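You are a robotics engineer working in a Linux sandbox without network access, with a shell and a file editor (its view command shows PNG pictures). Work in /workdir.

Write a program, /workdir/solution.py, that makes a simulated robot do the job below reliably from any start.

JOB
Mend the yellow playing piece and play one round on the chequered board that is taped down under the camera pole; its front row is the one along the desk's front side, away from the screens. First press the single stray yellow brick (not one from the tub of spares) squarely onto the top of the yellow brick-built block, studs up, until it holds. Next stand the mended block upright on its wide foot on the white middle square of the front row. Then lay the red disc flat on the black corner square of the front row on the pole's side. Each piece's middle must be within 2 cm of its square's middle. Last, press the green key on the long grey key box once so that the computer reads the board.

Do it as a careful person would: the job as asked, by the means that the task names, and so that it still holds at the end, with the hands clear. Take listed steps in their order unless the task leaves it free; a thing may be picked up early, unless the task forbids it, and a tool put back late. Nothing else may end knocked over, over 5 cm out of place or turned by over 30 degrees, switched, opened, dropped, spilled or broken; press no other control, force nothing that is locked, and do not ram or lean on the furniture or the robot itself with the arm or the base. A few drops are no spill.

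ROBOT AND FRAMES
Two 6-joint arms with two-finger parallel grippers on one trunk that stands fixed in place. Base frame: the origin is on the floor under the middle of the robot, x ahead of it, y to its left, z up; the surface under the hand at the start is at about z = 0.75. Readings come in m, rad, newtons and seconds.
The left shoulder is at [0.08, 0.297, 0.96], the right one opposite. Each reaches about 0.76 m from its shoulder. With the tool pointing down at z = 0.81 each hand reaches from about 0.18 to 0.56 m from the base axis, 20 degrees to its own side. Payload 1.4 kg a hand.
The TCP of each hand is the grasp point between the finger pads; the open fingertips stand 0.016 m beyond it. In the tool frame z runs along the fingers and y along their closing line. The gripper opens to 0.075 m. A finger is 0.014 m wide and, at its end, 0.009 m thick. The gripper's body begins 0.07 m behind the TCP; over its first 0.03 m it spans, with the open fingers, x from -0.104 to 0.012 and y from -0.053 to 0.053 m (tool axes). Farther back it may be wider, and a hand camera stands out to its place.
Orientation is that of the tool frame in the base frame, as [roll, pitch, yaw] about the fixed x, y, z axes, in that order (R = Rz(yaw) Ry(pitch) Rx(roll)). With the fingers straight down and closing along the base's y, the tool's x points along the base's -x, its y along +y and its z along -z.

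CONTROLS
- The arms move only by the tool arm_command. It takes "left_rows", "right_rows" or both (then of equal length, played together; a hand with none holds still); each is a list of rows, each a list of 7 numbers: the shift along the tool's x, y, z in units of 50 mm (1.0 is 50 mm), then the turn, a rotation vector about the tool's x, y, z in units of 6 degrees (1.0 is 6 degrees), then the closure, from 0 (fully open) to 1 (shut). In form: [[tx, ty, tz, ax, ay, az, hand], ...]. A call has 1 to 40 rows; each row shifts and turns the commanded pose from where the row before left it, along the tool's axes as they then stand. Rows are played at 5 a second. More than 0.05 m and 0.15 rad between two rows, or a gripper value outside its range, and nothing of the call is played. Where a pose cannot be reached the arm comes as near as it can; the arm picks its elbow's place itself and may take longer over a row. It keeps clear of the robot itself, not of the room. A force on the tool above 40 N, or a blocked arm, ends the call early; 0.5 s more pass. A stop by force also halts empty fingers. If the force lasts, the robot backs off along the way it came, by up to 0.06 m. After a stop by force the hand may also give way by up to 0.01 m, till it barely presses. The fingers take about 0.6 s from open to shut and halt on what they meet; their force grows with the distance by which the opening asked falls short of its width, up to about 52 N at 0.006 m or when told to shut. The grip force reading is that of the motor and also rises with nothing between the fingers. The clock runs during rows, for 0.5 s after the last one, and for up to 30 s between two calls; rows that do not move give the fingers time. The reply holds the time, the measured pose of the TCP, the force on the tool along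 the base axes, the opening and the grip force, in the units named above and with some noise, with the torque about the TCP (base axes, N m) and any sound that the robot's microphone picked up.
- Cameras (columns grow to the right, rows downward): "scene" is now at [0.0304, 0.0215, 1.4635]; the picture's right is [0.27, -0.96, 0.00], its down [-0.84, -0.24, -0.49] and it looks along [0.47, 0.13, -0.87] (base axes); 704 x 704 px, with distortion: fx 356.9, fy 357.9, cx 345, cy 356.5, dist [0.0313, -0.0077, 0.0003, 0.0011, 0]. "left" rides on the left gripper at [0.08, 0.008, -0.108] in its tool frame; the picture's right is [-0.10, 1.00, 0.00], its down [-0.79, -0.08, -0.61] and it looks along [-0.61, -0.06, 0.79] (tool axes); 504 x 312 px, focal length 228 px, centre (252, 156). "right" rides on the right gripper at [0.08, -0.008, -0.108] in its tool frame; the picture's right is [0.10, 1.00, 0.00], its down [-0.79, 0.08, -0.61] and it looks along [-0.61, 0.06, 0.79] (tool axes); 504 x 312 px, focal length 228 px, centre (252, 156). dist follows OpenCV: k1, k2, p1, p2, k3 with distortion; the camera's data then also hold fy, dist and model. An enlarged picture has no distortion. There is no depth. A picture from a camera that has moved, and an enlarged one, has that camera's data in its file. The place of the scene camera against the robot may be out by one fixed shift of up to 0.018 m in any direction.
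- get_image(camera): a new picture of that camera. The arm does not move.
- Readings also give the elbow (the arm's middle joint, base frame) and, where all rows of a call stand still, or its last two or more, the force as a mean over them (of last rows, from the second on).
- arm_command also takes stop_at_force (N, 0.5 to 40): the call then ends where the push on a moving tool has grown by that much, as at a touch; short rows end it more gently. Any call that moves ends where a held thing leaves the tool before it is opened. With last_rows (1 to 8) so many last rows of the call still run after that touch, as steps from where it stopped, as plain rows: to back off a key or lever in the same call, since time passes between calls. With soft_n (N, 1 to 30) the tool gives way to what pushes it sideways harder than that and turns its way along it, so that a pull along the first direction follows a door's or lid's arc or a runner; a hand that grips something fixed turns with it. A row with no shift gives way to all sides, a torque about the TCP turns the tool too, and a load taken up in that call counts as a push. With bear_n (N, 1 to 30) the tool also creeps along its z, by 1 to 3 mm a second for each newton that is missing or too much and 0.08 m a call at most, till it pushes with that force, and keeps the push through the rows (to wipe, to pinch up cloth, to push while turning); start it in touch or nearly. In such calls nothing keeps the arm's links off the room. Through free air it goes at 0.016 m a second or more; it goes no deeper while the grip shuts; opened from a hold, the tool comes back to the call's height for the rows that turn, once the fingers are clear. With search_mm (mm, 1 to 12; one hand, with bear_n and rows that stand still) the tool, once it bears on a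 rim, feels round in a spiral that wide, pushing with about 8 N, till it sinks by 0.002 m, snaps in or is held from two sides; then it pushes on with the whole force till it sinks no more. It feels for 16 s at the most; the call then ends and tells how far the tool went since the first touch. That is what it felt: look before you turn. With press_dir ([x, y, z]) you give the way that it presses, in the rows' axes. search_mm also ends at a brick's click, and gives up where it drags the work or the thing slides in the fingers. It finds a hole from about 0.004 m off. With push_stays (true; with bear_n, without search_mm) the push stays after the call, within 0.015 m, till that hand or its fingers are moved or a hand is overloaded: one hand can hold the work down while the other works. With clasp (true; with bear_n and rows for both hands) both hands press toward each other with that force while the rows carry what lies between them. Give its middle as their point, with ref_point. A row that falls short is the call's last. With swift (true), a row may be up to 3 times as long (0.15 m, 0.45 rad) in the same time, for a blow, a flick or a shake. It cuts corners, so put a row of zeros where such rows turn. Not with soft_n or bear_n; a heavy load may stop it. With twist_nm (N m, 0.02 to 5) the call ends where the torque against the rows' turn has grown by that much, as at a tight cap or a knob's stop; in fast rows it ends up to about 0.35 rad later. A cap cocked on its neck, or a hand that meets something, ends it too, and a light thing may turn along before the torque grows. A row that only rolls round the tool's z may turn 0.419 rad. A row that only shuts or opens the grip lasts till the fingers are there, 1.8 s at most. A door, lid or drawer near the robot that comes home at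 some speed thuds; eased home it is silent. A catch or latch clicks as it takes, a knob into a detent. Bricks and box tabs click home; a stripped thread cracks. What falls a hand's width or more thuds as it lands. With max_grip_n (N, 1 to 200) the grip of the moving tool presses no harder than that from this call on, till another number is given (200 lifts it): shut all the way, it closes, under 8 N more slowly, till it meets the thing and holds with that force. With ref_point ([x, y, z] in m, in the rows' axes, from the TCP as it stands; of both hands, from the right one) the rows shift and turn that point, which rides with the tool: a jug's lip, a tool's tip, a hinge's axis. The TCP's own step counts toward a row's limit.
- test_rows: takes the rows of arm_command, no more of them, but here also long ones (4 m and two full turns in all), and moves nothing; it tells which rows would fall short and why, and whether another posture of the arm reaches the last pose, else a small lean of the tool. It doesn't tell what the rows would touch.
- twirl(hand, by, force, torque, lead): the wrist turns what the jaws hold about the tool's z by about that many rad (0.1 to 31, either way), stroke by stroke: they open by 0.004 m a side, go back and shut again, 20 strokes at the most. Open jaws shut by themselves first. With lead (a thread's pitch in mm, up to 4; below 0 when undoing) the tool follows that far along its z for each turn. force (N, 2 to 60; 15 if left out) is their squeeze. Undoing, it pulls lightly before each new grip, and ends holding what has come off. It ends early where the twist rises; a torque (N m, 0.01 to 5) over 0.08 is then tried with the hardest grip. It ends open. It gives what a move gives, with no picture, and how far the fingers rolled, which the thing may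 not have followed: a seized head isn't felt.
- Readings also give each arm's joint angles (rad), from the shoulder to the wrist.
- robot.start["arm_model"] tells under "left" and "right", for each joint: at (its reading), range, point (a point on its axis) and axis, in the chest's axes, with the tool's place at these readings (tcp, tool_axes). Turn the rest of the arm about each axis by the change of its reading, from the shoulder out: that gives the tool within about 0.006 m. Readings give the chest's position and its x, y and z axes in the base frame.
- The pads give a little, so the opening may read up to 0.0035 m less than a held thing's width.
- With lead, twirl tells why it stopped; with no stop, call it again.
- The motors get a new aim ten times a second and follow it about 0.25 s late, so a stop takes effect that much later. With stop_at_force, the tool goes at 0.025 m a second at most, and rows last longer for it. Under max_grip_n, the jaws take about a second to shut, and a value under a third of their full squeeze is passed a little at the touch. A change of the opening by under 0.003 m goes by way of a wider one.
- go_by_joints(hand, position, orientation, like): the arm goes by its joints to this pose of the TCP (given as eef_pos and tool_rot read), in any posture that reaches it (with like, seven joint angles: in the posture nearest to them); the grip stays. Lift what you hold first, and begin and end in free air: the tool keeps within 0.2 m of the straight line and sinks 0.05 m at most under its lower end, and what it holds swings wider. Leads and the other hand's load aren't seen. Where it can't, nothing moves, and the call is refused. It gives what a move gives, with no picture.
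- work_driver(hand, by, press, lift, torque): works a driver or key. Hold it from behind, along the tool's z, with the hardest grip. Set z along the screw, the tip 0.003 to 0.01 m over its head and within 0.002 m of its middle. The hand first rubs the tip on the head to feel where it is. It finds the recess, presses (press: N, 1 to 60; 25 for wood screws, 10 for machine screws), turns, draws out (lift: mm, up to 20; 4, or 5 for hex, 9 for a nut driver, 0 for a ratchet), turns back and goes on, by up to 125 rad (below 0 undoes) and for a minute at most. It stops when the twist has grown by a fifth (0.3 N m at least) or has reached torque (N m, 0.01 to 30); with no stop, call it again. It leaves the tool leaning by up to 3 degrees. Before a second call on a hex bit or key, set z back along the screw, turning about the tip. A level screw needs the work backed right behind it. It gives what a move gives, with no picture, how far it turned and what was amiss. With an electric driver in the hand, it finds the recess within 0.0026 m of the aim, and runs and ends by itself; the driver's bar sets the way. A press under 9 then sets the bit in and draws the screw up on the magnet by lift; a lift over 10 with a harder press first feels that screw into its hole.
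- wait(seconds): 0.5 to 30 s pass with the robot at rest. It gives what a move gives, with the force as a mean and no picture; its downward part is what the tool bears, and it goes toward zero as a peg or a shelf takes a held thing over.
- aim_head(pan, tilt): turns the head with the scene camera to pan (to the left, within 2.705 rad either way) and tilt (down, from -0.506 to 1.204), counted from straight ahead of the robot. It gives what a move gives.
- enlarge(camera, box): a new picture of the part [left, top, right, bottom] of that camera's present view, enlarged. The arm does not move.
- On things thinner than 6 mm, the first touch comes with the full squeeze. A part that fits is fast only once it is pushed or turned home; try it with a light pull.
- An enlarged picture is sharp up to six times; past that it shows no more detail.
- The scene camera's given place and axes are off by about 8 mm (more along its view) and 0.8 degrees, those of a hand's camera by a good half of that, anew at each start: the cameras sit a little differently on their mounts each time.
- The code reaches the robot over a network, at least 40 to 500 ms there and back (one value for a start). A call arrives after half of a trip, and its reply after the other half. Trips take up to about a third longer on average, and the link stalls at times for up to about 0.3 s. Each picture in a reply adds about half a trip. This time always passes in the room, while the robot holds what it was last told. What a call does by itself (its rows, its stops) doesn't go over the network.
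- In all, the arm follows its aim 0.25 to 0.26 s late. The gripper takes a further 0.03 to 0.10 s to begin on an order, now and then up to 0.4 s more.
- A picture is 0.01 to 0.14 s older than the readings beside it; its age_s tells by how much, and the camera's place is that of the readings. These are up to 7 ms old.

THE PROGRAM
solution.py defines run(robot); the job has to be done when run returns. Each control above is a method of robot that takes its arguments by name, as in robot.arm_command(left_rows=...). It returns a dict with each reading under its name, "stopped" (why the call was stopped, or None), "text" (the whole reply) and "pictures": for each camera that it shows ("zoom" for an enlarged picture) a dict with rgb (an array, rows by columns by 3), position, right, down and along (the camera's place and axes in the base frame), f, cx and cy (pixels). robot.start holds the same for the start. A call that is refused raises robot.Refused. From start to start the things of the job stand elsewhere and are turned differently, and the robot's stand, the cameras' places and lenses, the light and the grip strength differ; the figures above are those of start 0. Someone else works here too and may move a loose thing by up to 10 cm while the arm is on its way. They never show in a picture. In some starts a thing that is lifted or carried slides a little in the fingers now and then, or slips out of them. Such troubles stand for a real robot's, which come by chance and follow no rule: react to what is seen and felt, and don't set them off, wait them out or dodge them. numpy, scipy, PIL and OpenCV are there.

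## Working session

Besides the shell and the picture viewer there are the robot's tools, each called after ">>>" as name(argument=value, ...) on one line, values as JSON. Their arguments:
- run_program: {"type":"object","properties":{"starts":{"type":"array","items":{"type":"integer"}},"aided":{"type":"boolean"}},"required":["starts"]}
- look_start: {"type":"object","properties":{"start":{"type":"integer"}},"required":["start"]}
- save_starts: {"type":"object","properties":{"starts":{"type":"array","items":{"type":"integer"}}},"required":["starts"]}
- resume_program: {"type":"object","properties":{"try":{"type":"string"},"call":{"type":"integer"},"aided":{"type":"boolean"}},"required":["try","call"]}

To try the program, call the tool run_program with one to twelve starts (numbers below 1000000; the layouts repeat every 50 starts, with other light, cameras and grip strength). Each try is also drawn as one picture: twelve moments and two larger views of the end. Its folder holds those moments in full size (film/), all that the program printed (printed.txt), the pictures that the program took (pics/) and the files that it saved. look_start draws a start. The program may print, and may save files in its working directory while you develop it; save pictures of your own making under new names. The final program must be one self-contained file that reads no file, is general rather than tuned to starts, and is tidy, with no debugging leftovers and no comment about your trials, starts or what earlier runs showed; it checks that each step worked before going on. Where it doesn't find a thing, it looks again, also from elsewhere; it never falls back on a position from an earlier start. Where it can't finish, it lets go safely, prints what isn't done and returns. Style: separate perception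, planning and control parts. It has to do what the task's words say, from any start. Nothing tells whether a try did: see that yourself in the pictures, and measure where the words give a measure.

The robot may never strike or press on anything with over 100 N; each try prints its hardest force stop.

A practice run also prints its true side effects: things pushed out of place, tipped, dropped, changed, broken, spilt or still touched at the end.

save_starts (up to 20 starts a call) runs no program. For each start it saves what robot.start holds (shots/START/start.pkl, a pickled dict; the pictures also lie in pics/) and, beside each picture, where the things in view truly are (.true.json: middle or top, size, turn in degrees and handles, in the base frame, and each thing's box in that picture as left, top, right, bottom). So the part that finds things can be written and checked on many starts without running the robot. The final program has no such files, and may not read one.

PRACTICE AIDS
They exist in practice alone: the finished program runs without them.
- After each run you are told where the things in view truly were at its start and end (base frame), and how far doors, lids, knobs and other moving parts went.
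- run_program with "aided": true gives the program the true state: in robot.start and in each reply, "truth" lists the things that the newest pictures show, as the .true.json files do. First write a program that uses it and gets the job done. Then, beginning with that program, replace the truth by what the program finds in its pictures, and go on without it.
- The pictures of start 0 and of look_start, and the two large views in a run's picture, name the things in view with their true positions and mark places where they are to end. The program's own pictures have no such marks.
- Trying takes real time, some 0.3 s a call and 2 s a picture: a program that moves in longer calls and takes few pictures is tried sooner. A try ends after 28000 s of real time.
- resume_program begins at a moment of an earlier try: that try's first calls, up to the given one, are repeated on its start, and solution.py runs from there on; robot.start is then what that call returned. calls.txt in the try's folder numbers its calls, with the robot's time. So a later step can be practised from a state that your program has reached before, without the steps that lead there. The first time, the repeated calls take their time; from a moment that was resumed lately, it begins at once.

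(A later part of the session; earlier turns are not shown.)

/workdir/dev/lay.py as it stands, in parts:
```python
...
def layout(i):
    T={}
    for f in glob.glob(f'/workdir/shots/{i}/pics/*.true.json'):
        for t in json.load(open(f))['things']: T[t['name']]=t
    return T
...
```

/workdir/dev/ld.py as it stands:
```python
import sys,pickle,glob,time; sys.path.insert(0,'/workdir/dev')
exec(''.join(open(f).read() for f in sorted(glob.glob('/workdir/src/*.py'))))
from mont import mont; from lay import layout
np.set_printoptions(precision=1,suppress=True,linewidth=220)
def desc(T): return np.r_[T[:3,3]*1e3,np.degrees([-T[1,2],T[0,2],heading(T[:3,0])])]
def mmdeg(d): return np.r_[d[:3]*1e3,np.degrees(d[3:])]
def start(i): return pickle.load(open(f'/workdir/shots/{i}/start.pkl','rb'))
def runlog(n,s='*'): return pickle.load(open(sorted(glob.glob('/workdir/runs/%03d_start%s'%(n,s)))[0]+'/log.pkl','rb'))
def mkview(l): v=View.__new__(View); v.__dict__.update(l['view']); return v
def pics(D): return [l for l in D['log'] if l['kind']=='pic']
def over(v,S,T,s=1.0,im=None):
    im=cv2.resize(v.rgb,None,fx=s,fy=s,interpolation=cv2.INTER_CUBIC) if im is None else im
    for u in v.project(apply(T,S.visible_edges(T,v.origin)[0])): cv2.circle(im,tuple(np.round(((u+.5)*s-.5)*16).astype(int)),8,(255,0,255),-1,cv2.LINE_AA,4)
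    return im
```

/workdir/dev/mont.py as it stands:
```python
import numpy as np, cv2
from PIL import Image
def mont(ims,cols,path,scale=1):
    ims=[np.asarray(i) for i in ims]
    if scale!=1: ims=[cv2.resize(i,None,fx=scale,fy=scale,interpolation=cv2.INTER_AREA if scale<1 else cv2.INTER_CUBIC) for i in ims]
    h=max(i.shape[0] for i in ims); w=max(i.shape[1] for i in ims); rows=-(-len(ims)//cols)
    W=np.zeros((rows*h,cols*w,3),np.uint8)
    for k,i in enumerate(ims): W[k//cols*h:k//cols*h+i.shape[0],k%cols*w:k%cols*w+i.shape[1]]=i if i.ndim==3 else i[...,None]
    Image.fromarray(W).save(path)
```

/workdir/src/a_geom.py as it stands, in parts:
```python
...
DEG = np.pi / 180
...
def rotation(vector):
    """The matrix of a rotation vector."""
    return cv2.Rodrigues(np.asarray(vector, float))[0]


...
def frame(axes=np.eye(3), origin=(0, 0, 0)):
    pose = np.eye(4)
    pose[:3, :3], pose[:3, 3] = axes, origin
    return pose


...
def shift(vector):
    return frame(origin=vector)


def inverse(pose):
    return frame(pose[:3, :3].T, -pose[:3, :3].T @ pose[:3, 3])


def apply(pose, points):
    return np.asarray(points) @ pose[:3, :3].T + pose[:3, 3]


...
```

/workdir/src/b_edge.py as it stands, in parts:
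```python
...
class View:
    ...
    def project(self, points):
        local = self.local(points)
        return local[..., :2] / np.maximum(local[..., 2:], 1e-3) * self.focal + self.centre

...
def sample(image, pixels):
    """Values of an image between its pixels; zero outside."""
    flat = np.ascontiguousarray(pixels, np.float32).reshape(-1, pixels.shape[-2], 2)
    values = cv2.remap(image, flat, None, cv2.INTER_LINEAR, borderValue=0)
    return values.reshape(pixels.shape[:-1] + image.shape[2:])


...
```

View /workdir/dev/m1.png

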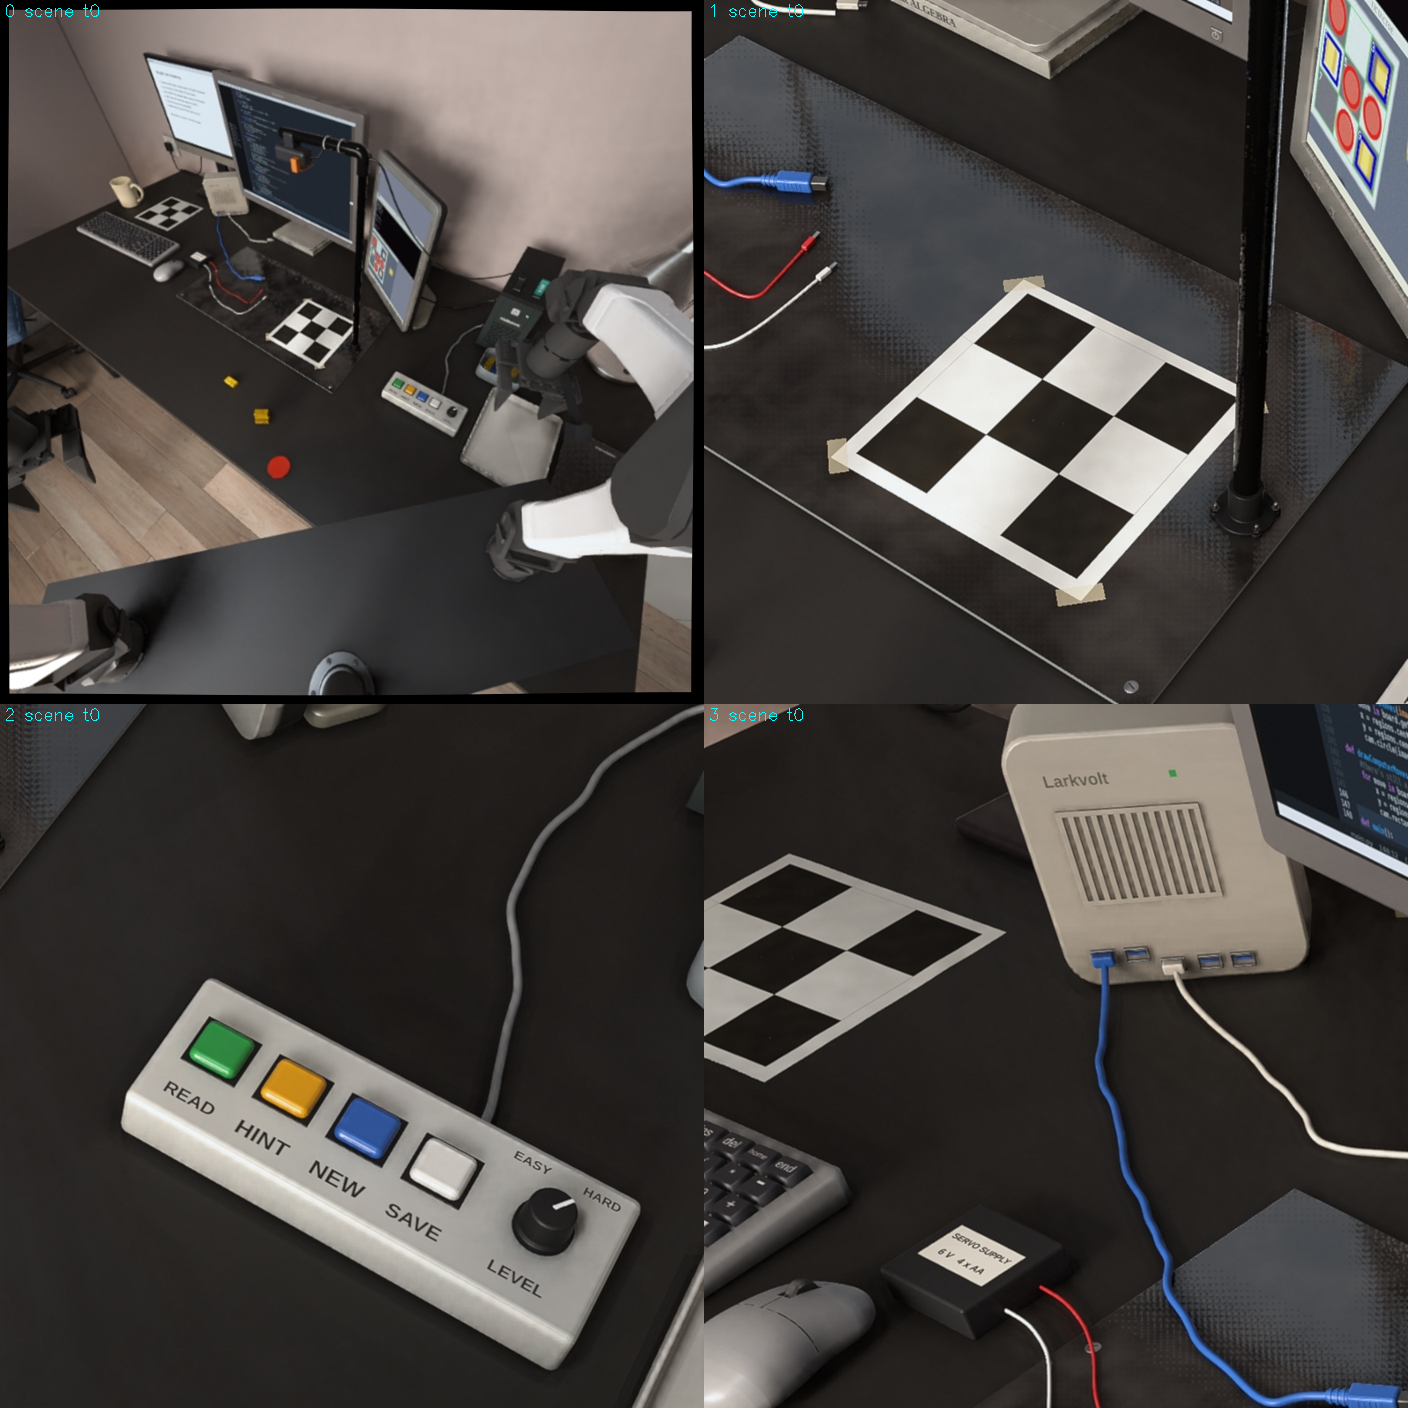

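```bash
cd /workdir; for d in runs/00[5-9]* runs/01[0-3]*; do echo "== $d"; grep -E "^(brick|touch|raised|shut|inhand)" $d/printed.txt | head -6 | cut -c1-150; done; python3 dev/w.py 14:11 4-10 3 0.9
```

```text
== runs/005_start0
brick iou 0.96 [0.2785 0.2287 0.7827] [ 5.8 -0.2 90.5] rms 0.43
brick iou 0.97 [0.2764 0.2231 0.7764] [-5.  -1.4 91.1] rms 0.38
brick iou 0.96 [0.2781 0.2323 0.7808] [ 0.1 -0.2 90.6] rms 0.33
touch t 20.1 [0.2798 0.2318 0.7874] err mm [ 1.8 -0.5  2.6] deg [-0.38 -0.11 -0.05] F [-0.6, 0.7, 1.7] op 0.0341 0.1 None
shut t 22.7 [0.2795 0.2316 0.7874] err mm [ 1.5 -0.7  1.6] deg [-0.27  0.01 -0.17] F [0.3, 0.9, 0.7] op 0.0 38.9 None
== runs/006_start0
== runs/007_start0
brick iou 0.96 [0.2696 0.2204 0.7551] [ 5.2 -0.7 90.7] rms 0.45
brick iou 0.96 [0.2657 0.2184 0.7487] [-10.7  -1.1  90.7] rms 0.29
brick iou 0.96 [0.2696 0.2222 0.7529] [-0.3 -1.6 91. ] rms 0.38
touch t 17.9 [0.2707 0.2208 0.7654] err mm [0. 0. 0.] deg [0. 0. 0.] F [2.4, -1.1, 0.6] op 0.0344 0.1 stopped in row 10 (left hand): the force on the 
touch iou 0.97 [0.267  0.2206 0.7498] [-0.2 -1.6 91. ] rms 0.45
shut t 20.7 [0.2706 0.2213 0.7658] err mm [-0.1  0.5 -0.6] deg [0.17 0.   0.  ] F [0.3, 0.0, 0.1] op 0.0147 52.1 None
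== runs/008_start0
brick 0.80 [268.8 217.7 749.   -2.7  -1.4 -89.3]
brick 0.80 [267.6 218.7 748.1  -3.   -1.6 -89.2]
touch t 28.9 [266.9 220.5 765.4] lag [0. 0. 0. 0. 0. 0.] F [1.6, -1.3, 1.2] op 0.0342 stopped in row 7 (left hand): the force on the tool changed by a
shut t 31.1 [265.8 221.5 765.4] lag [ 1.1 -1.   2.  -0.2 -0.3 -0.1] F [0.92, -0.79, -0.16] op 0.0145 None []
inhand [  1.2   0.  -17.8   0.3  -0.6   0.1]
== runs/009_start0
brick 0.80 [268.8 217.6 748.9  -2.9  -1.6 -89.3]
brick 0.81 [267.9 218.7 748.6  -2.9  -2.7 -89.2]
touch t 29.8 [267.  219.7 766.4] lag [0. 0. 0. 0. 0. 0.] F [1.9, -1.7, -0.1] op 0.0342 stopped in row 7 (left hand): the force on the tool changed by 
shut t 31.9 [264.9 220.9 766.6] lag [ 2.1 -1.2  1.8 -0.5 -0.4 -0. ] F [0.94, 0.31, -0.33] op 0.0146 None []
inhand [  0.3  -0.1 -18.   -1.5   0.   -0.2]
== runs/010_start0
brick 0.80 [268.9 217.9 749.1  -2.4  -1.5 -89.3]
brick 0.81 [267.6 218.7 748.   -3.   -1.7 -89.2]
touch t 28.1 [266.9 219.8 765.3] lag [0. 0. 0. 0. 0. 0.] F [2.0, -0.9, 1.0] op 0.0342 stopped in row 7 (left hand): the force on the tool changed by a
shut t 30.2 [264.7 221.1 765.8] lag [ 2.2 -1.3  1.5 -0.3 -0.5  0. ] F [1.37, -0.41, -0.82] op 0.0144 None []
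inhand [  0.7   0.  -17.4   0.5   0.1   0.7]
== runs/011_start0
brick 0.79 [268.8 217.8 748.9  -2.7  -1.4 -89.2]
brick 0.81 [267.6 218.6 748.3  -3.   -1.5 -89.2]
touch t 29.9 [266.5 219.8 765.6] lag [0. 0. 0. 0. 0. 0.] F [-0.9, 0.4, 1.1] op 0.0342 stopped in row 8 (left hand): the force on the tool changed by a
shut t 32.0 [265.  221.1 766. ] lag [ 1.5 -1.3  1.6 -0.3 -0.4  0. ] F [-0.34, 0.84, -0.23] op 0.0143 None []
inhand [  0.3   0.1 -17.8   0.4  -0.2  -0. ]
== runs/011_start1
brick 0.75 [270.1 233.1 753.8   2.1  -0.8 -90.2]
brick 0.75 [269.7 232.3 753.2   1.7  -0.6 -90.3]
touch t 28.6 [270.2 230.6 767.6] lag [0. 0. 0. 0. 0. 0.] F [1.4, -1.2, -0.2] op 0.0341 stopped in row 8 (left hand): the force on the tool changed by 
shut t 31.1 [268.1 231.8 768.1] lag [ 2.1 -1.2  1.5 -0.3 -0.3 -0. ] F [0.39, 0.27, -0.21] op 0.0147 None []
inhand [  2.   -0.1 -16.7   0.2  -2.3  -0.6]
== runs/011_start25
brick 0.78 [368.3 179.4 752.3   0.4  -0.  -89. ]
brick 0.77 [368.5 179.5 751.8   0.4   0.7 -89. ]
touch t 28.0 [366.3 180.2 765.6] lag [0. 0. 0. 0. 0. 0.] F [-1.1, 1.3, 1.2] op 0.0343 stopped in row 9 (left hand): the force on the tool changed by a
shut t 30.2 [365.  181.2 766.7] lag [ 1.3 -1.   0.9 -0.4 -0.4 -0. ] F [-2.41, 1.97, 0.3] op 0.0145 None []
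inhand [  3.1  -0.1 -15.9  -0.4  -1.3   0.3]
== runs/012_start0
brick 0.81 [268.5 218.4 748.6  -2.6  -1.1 -89.5]
brick 0.81 [267.9 219.1 748.1  -3.   -2.6 -89. ]
touch t 30.0 [265.8 220.9 765.7] lag [0. 0. 0. 0. 0. 0.] F [-1.5, 1.8, 1.3] op 0.0338 stopped in row 7 (left hand): the force on the tool changed by a
raised t 33.9 [267.1 220.2 770.1] lag [-0.1 -0.2 -2.5  0.2 -0.2  0. ] F [0.4, -0.1, 2.4] op 0.0338 None []
shut t 35.0 [266.6 220.1 769.9] lag [ 0.4 -0.1 -2.3  0.1 -0.2  0.1] F [0.61, 0.04, 1.94] op 0.0144 None []
inhand [  0.2  -0.2 -21.9  -1.   -0.4  -0.4]
== runs/012_start25
brick 0.78 [368.4 179.4 752.1   0.3  -0.1 -88.9]
brick 0.77 [368.4 179.4 751.9   0.3   0.9 -89. ]
touch t 28.8 [369.7 178.5 765.6] lag [0. 0. 0. 0. 0. 0.] F [0.9, 0.4, 0.2] op 0.0343 stopped in row 11 (left hand): the force on the tool changed by a
raised t 32.8 [368.6 179.7 768.7] lag [-2.9  1.1 -2.6  0.6  0.3  0.1] F [0.5, 0.3, 2.0] op 0.0343 None []
shut t 34.0 [368.6 179.8 768.7] lag [-2.9  1.  -2.6  0.5  0.3  0.1] F [-1.44, 1.44, 1.98] op 0.0145 None []
inhand [  1.5  -0.1 -18.3  -0.1  -0.5   0.9]
== runs/013_start0
brick 0.80 [268.8 217.7 748.9  -2.4  -1.5 -89.4]
brick 0.81 [268.  219.2 748.3  -2.9  -2.9 -89. ]
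touch t 28.2 [266.8 220.2 766.2] lag [0. 0. 0. 0. 0. 0.] F [0.4, 1.1, 0.1] op 0.0342 stopped in row 6 (left hand): the force on the tool changed by as
raised t 32.1 [266.6 220.5 769.6] lag [ 0.9 -0.1 -1.2  0.1 -0.1 -0. ] F [-0.1, 0.7, 2.2] op 0.0342 None []
shut t 33.2 [266.4 220.5 769.4] lag [ 1.1 -0.1 -1.   0.1 -0.1 -0. ] F [0.38, 0.57, 2.23] op 0.0143 None []
inhand [  0.7  -0.2 -21.5  -1.1  -0.5  -0.3]
```

View /workdir/dev/m1.png

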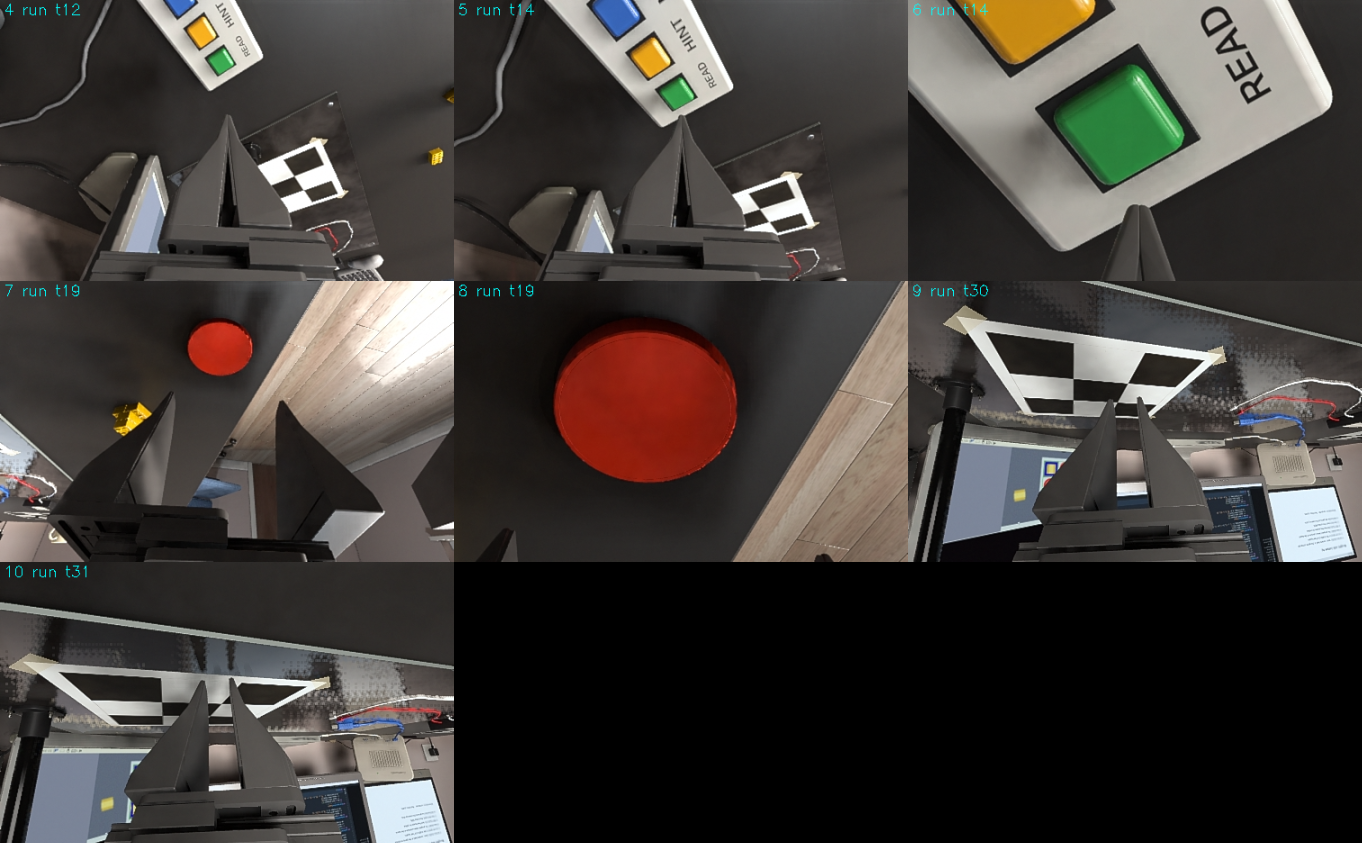

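```bash
cd /workdir; cat > dev/t4.py <<'E'
exec(open('dev/ld.py').read())
D=runlog(14,11); P=pics(D); T=layout(11)
sz={}
for i in range(40):
    L=layout(i)
    for n in ('front centre square','disc','key box'):
        if n in L: sz.setdefault(n,set()).add(tuple(L[n]['size']))
    sq=L['front centre square']; w=(sq['yaw']+90)*DEG; Bd=frame(rotation(Z*w),sq['top'])
    if 'read key' in L: sz.setdefault('key',set()).add(tuple(np.round(apply(inverse(Bd),L['read key']['centre'])*1e3)))
    sz.setdefault('head',set()).add(tuple(np.round(start(i)['head pan, tilt'],1)))
print(sz)
def ortho(v,F,half,res):
    g=np.arange(-half,half,res); pts=np.stack(np.broadcast_arrays(-g[:,None],-g[None,:],0.),-1)
    return sample(v.rgb,v.project(apply(F,pts)))
sq=T['front centre square']; Bd=frame(rotation(Z*(sq['yaw']+90)*DEG),sq['top'])
a=ortho(mkview(P[1]),Bd@shift([0.059,0,0]),0.175,0.0005)
b=ortho(mkview(P[2]),Bd@shift([0.02,-0.35,0.027]),0.0875,0.00025)
mont([a,b],2,'dev/m1.png')
E
python3 dev/t4.py
```

```text
{'front centre square': {(0.058, 0.059)}, 'disc': {(0.049, 0.049, 0.006)}, 'key box': {(0.2, 0.075, 0.03)}, 'key': {(np.float64(20.0), np.float64(-307.0), np.float64(29.0)), (np.float64(19.0), np.float64(-306.0), np.float64(29.0))}, 'head': {(np.float64(0.2), np.float64(1.0)), (np.float64(-0.0), np.float64(0.9)), (np.float64(-0.1), np.float64(1.0)), (np.float64(0.3), np.float64(1.2)), (np.float64(-0.0), np.float64(1.2)), (np.float64(0.1), np.float64(0.9)), (np.float64(-0.3), np.float64(1.0)), (np.float64(-0.2), np.float64(1.2)), (np.float64(0.3), np.float64(1.1)), (np.float64(0.0), np.float64(1.0)), (np.float64(0.2), np.float64(1.2)), (np.float64(0.2), np.float64(0.9)), (np.float64(-0.1), np.float64(1.2)), (np.float64(-0.1), np.float64(0.9)), (np.float64(0.1), np.float64(1.1)),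 (np.float64(-0.2), np.float64(1.1)), (np.float64(0.1), np.float64(1.0)), (np.float64(-0.2), np.float64(1.0)), (np.float64(0.2), np.float64(1.1)), (np.float64(-0.1), np.float64(1.1))}}
```

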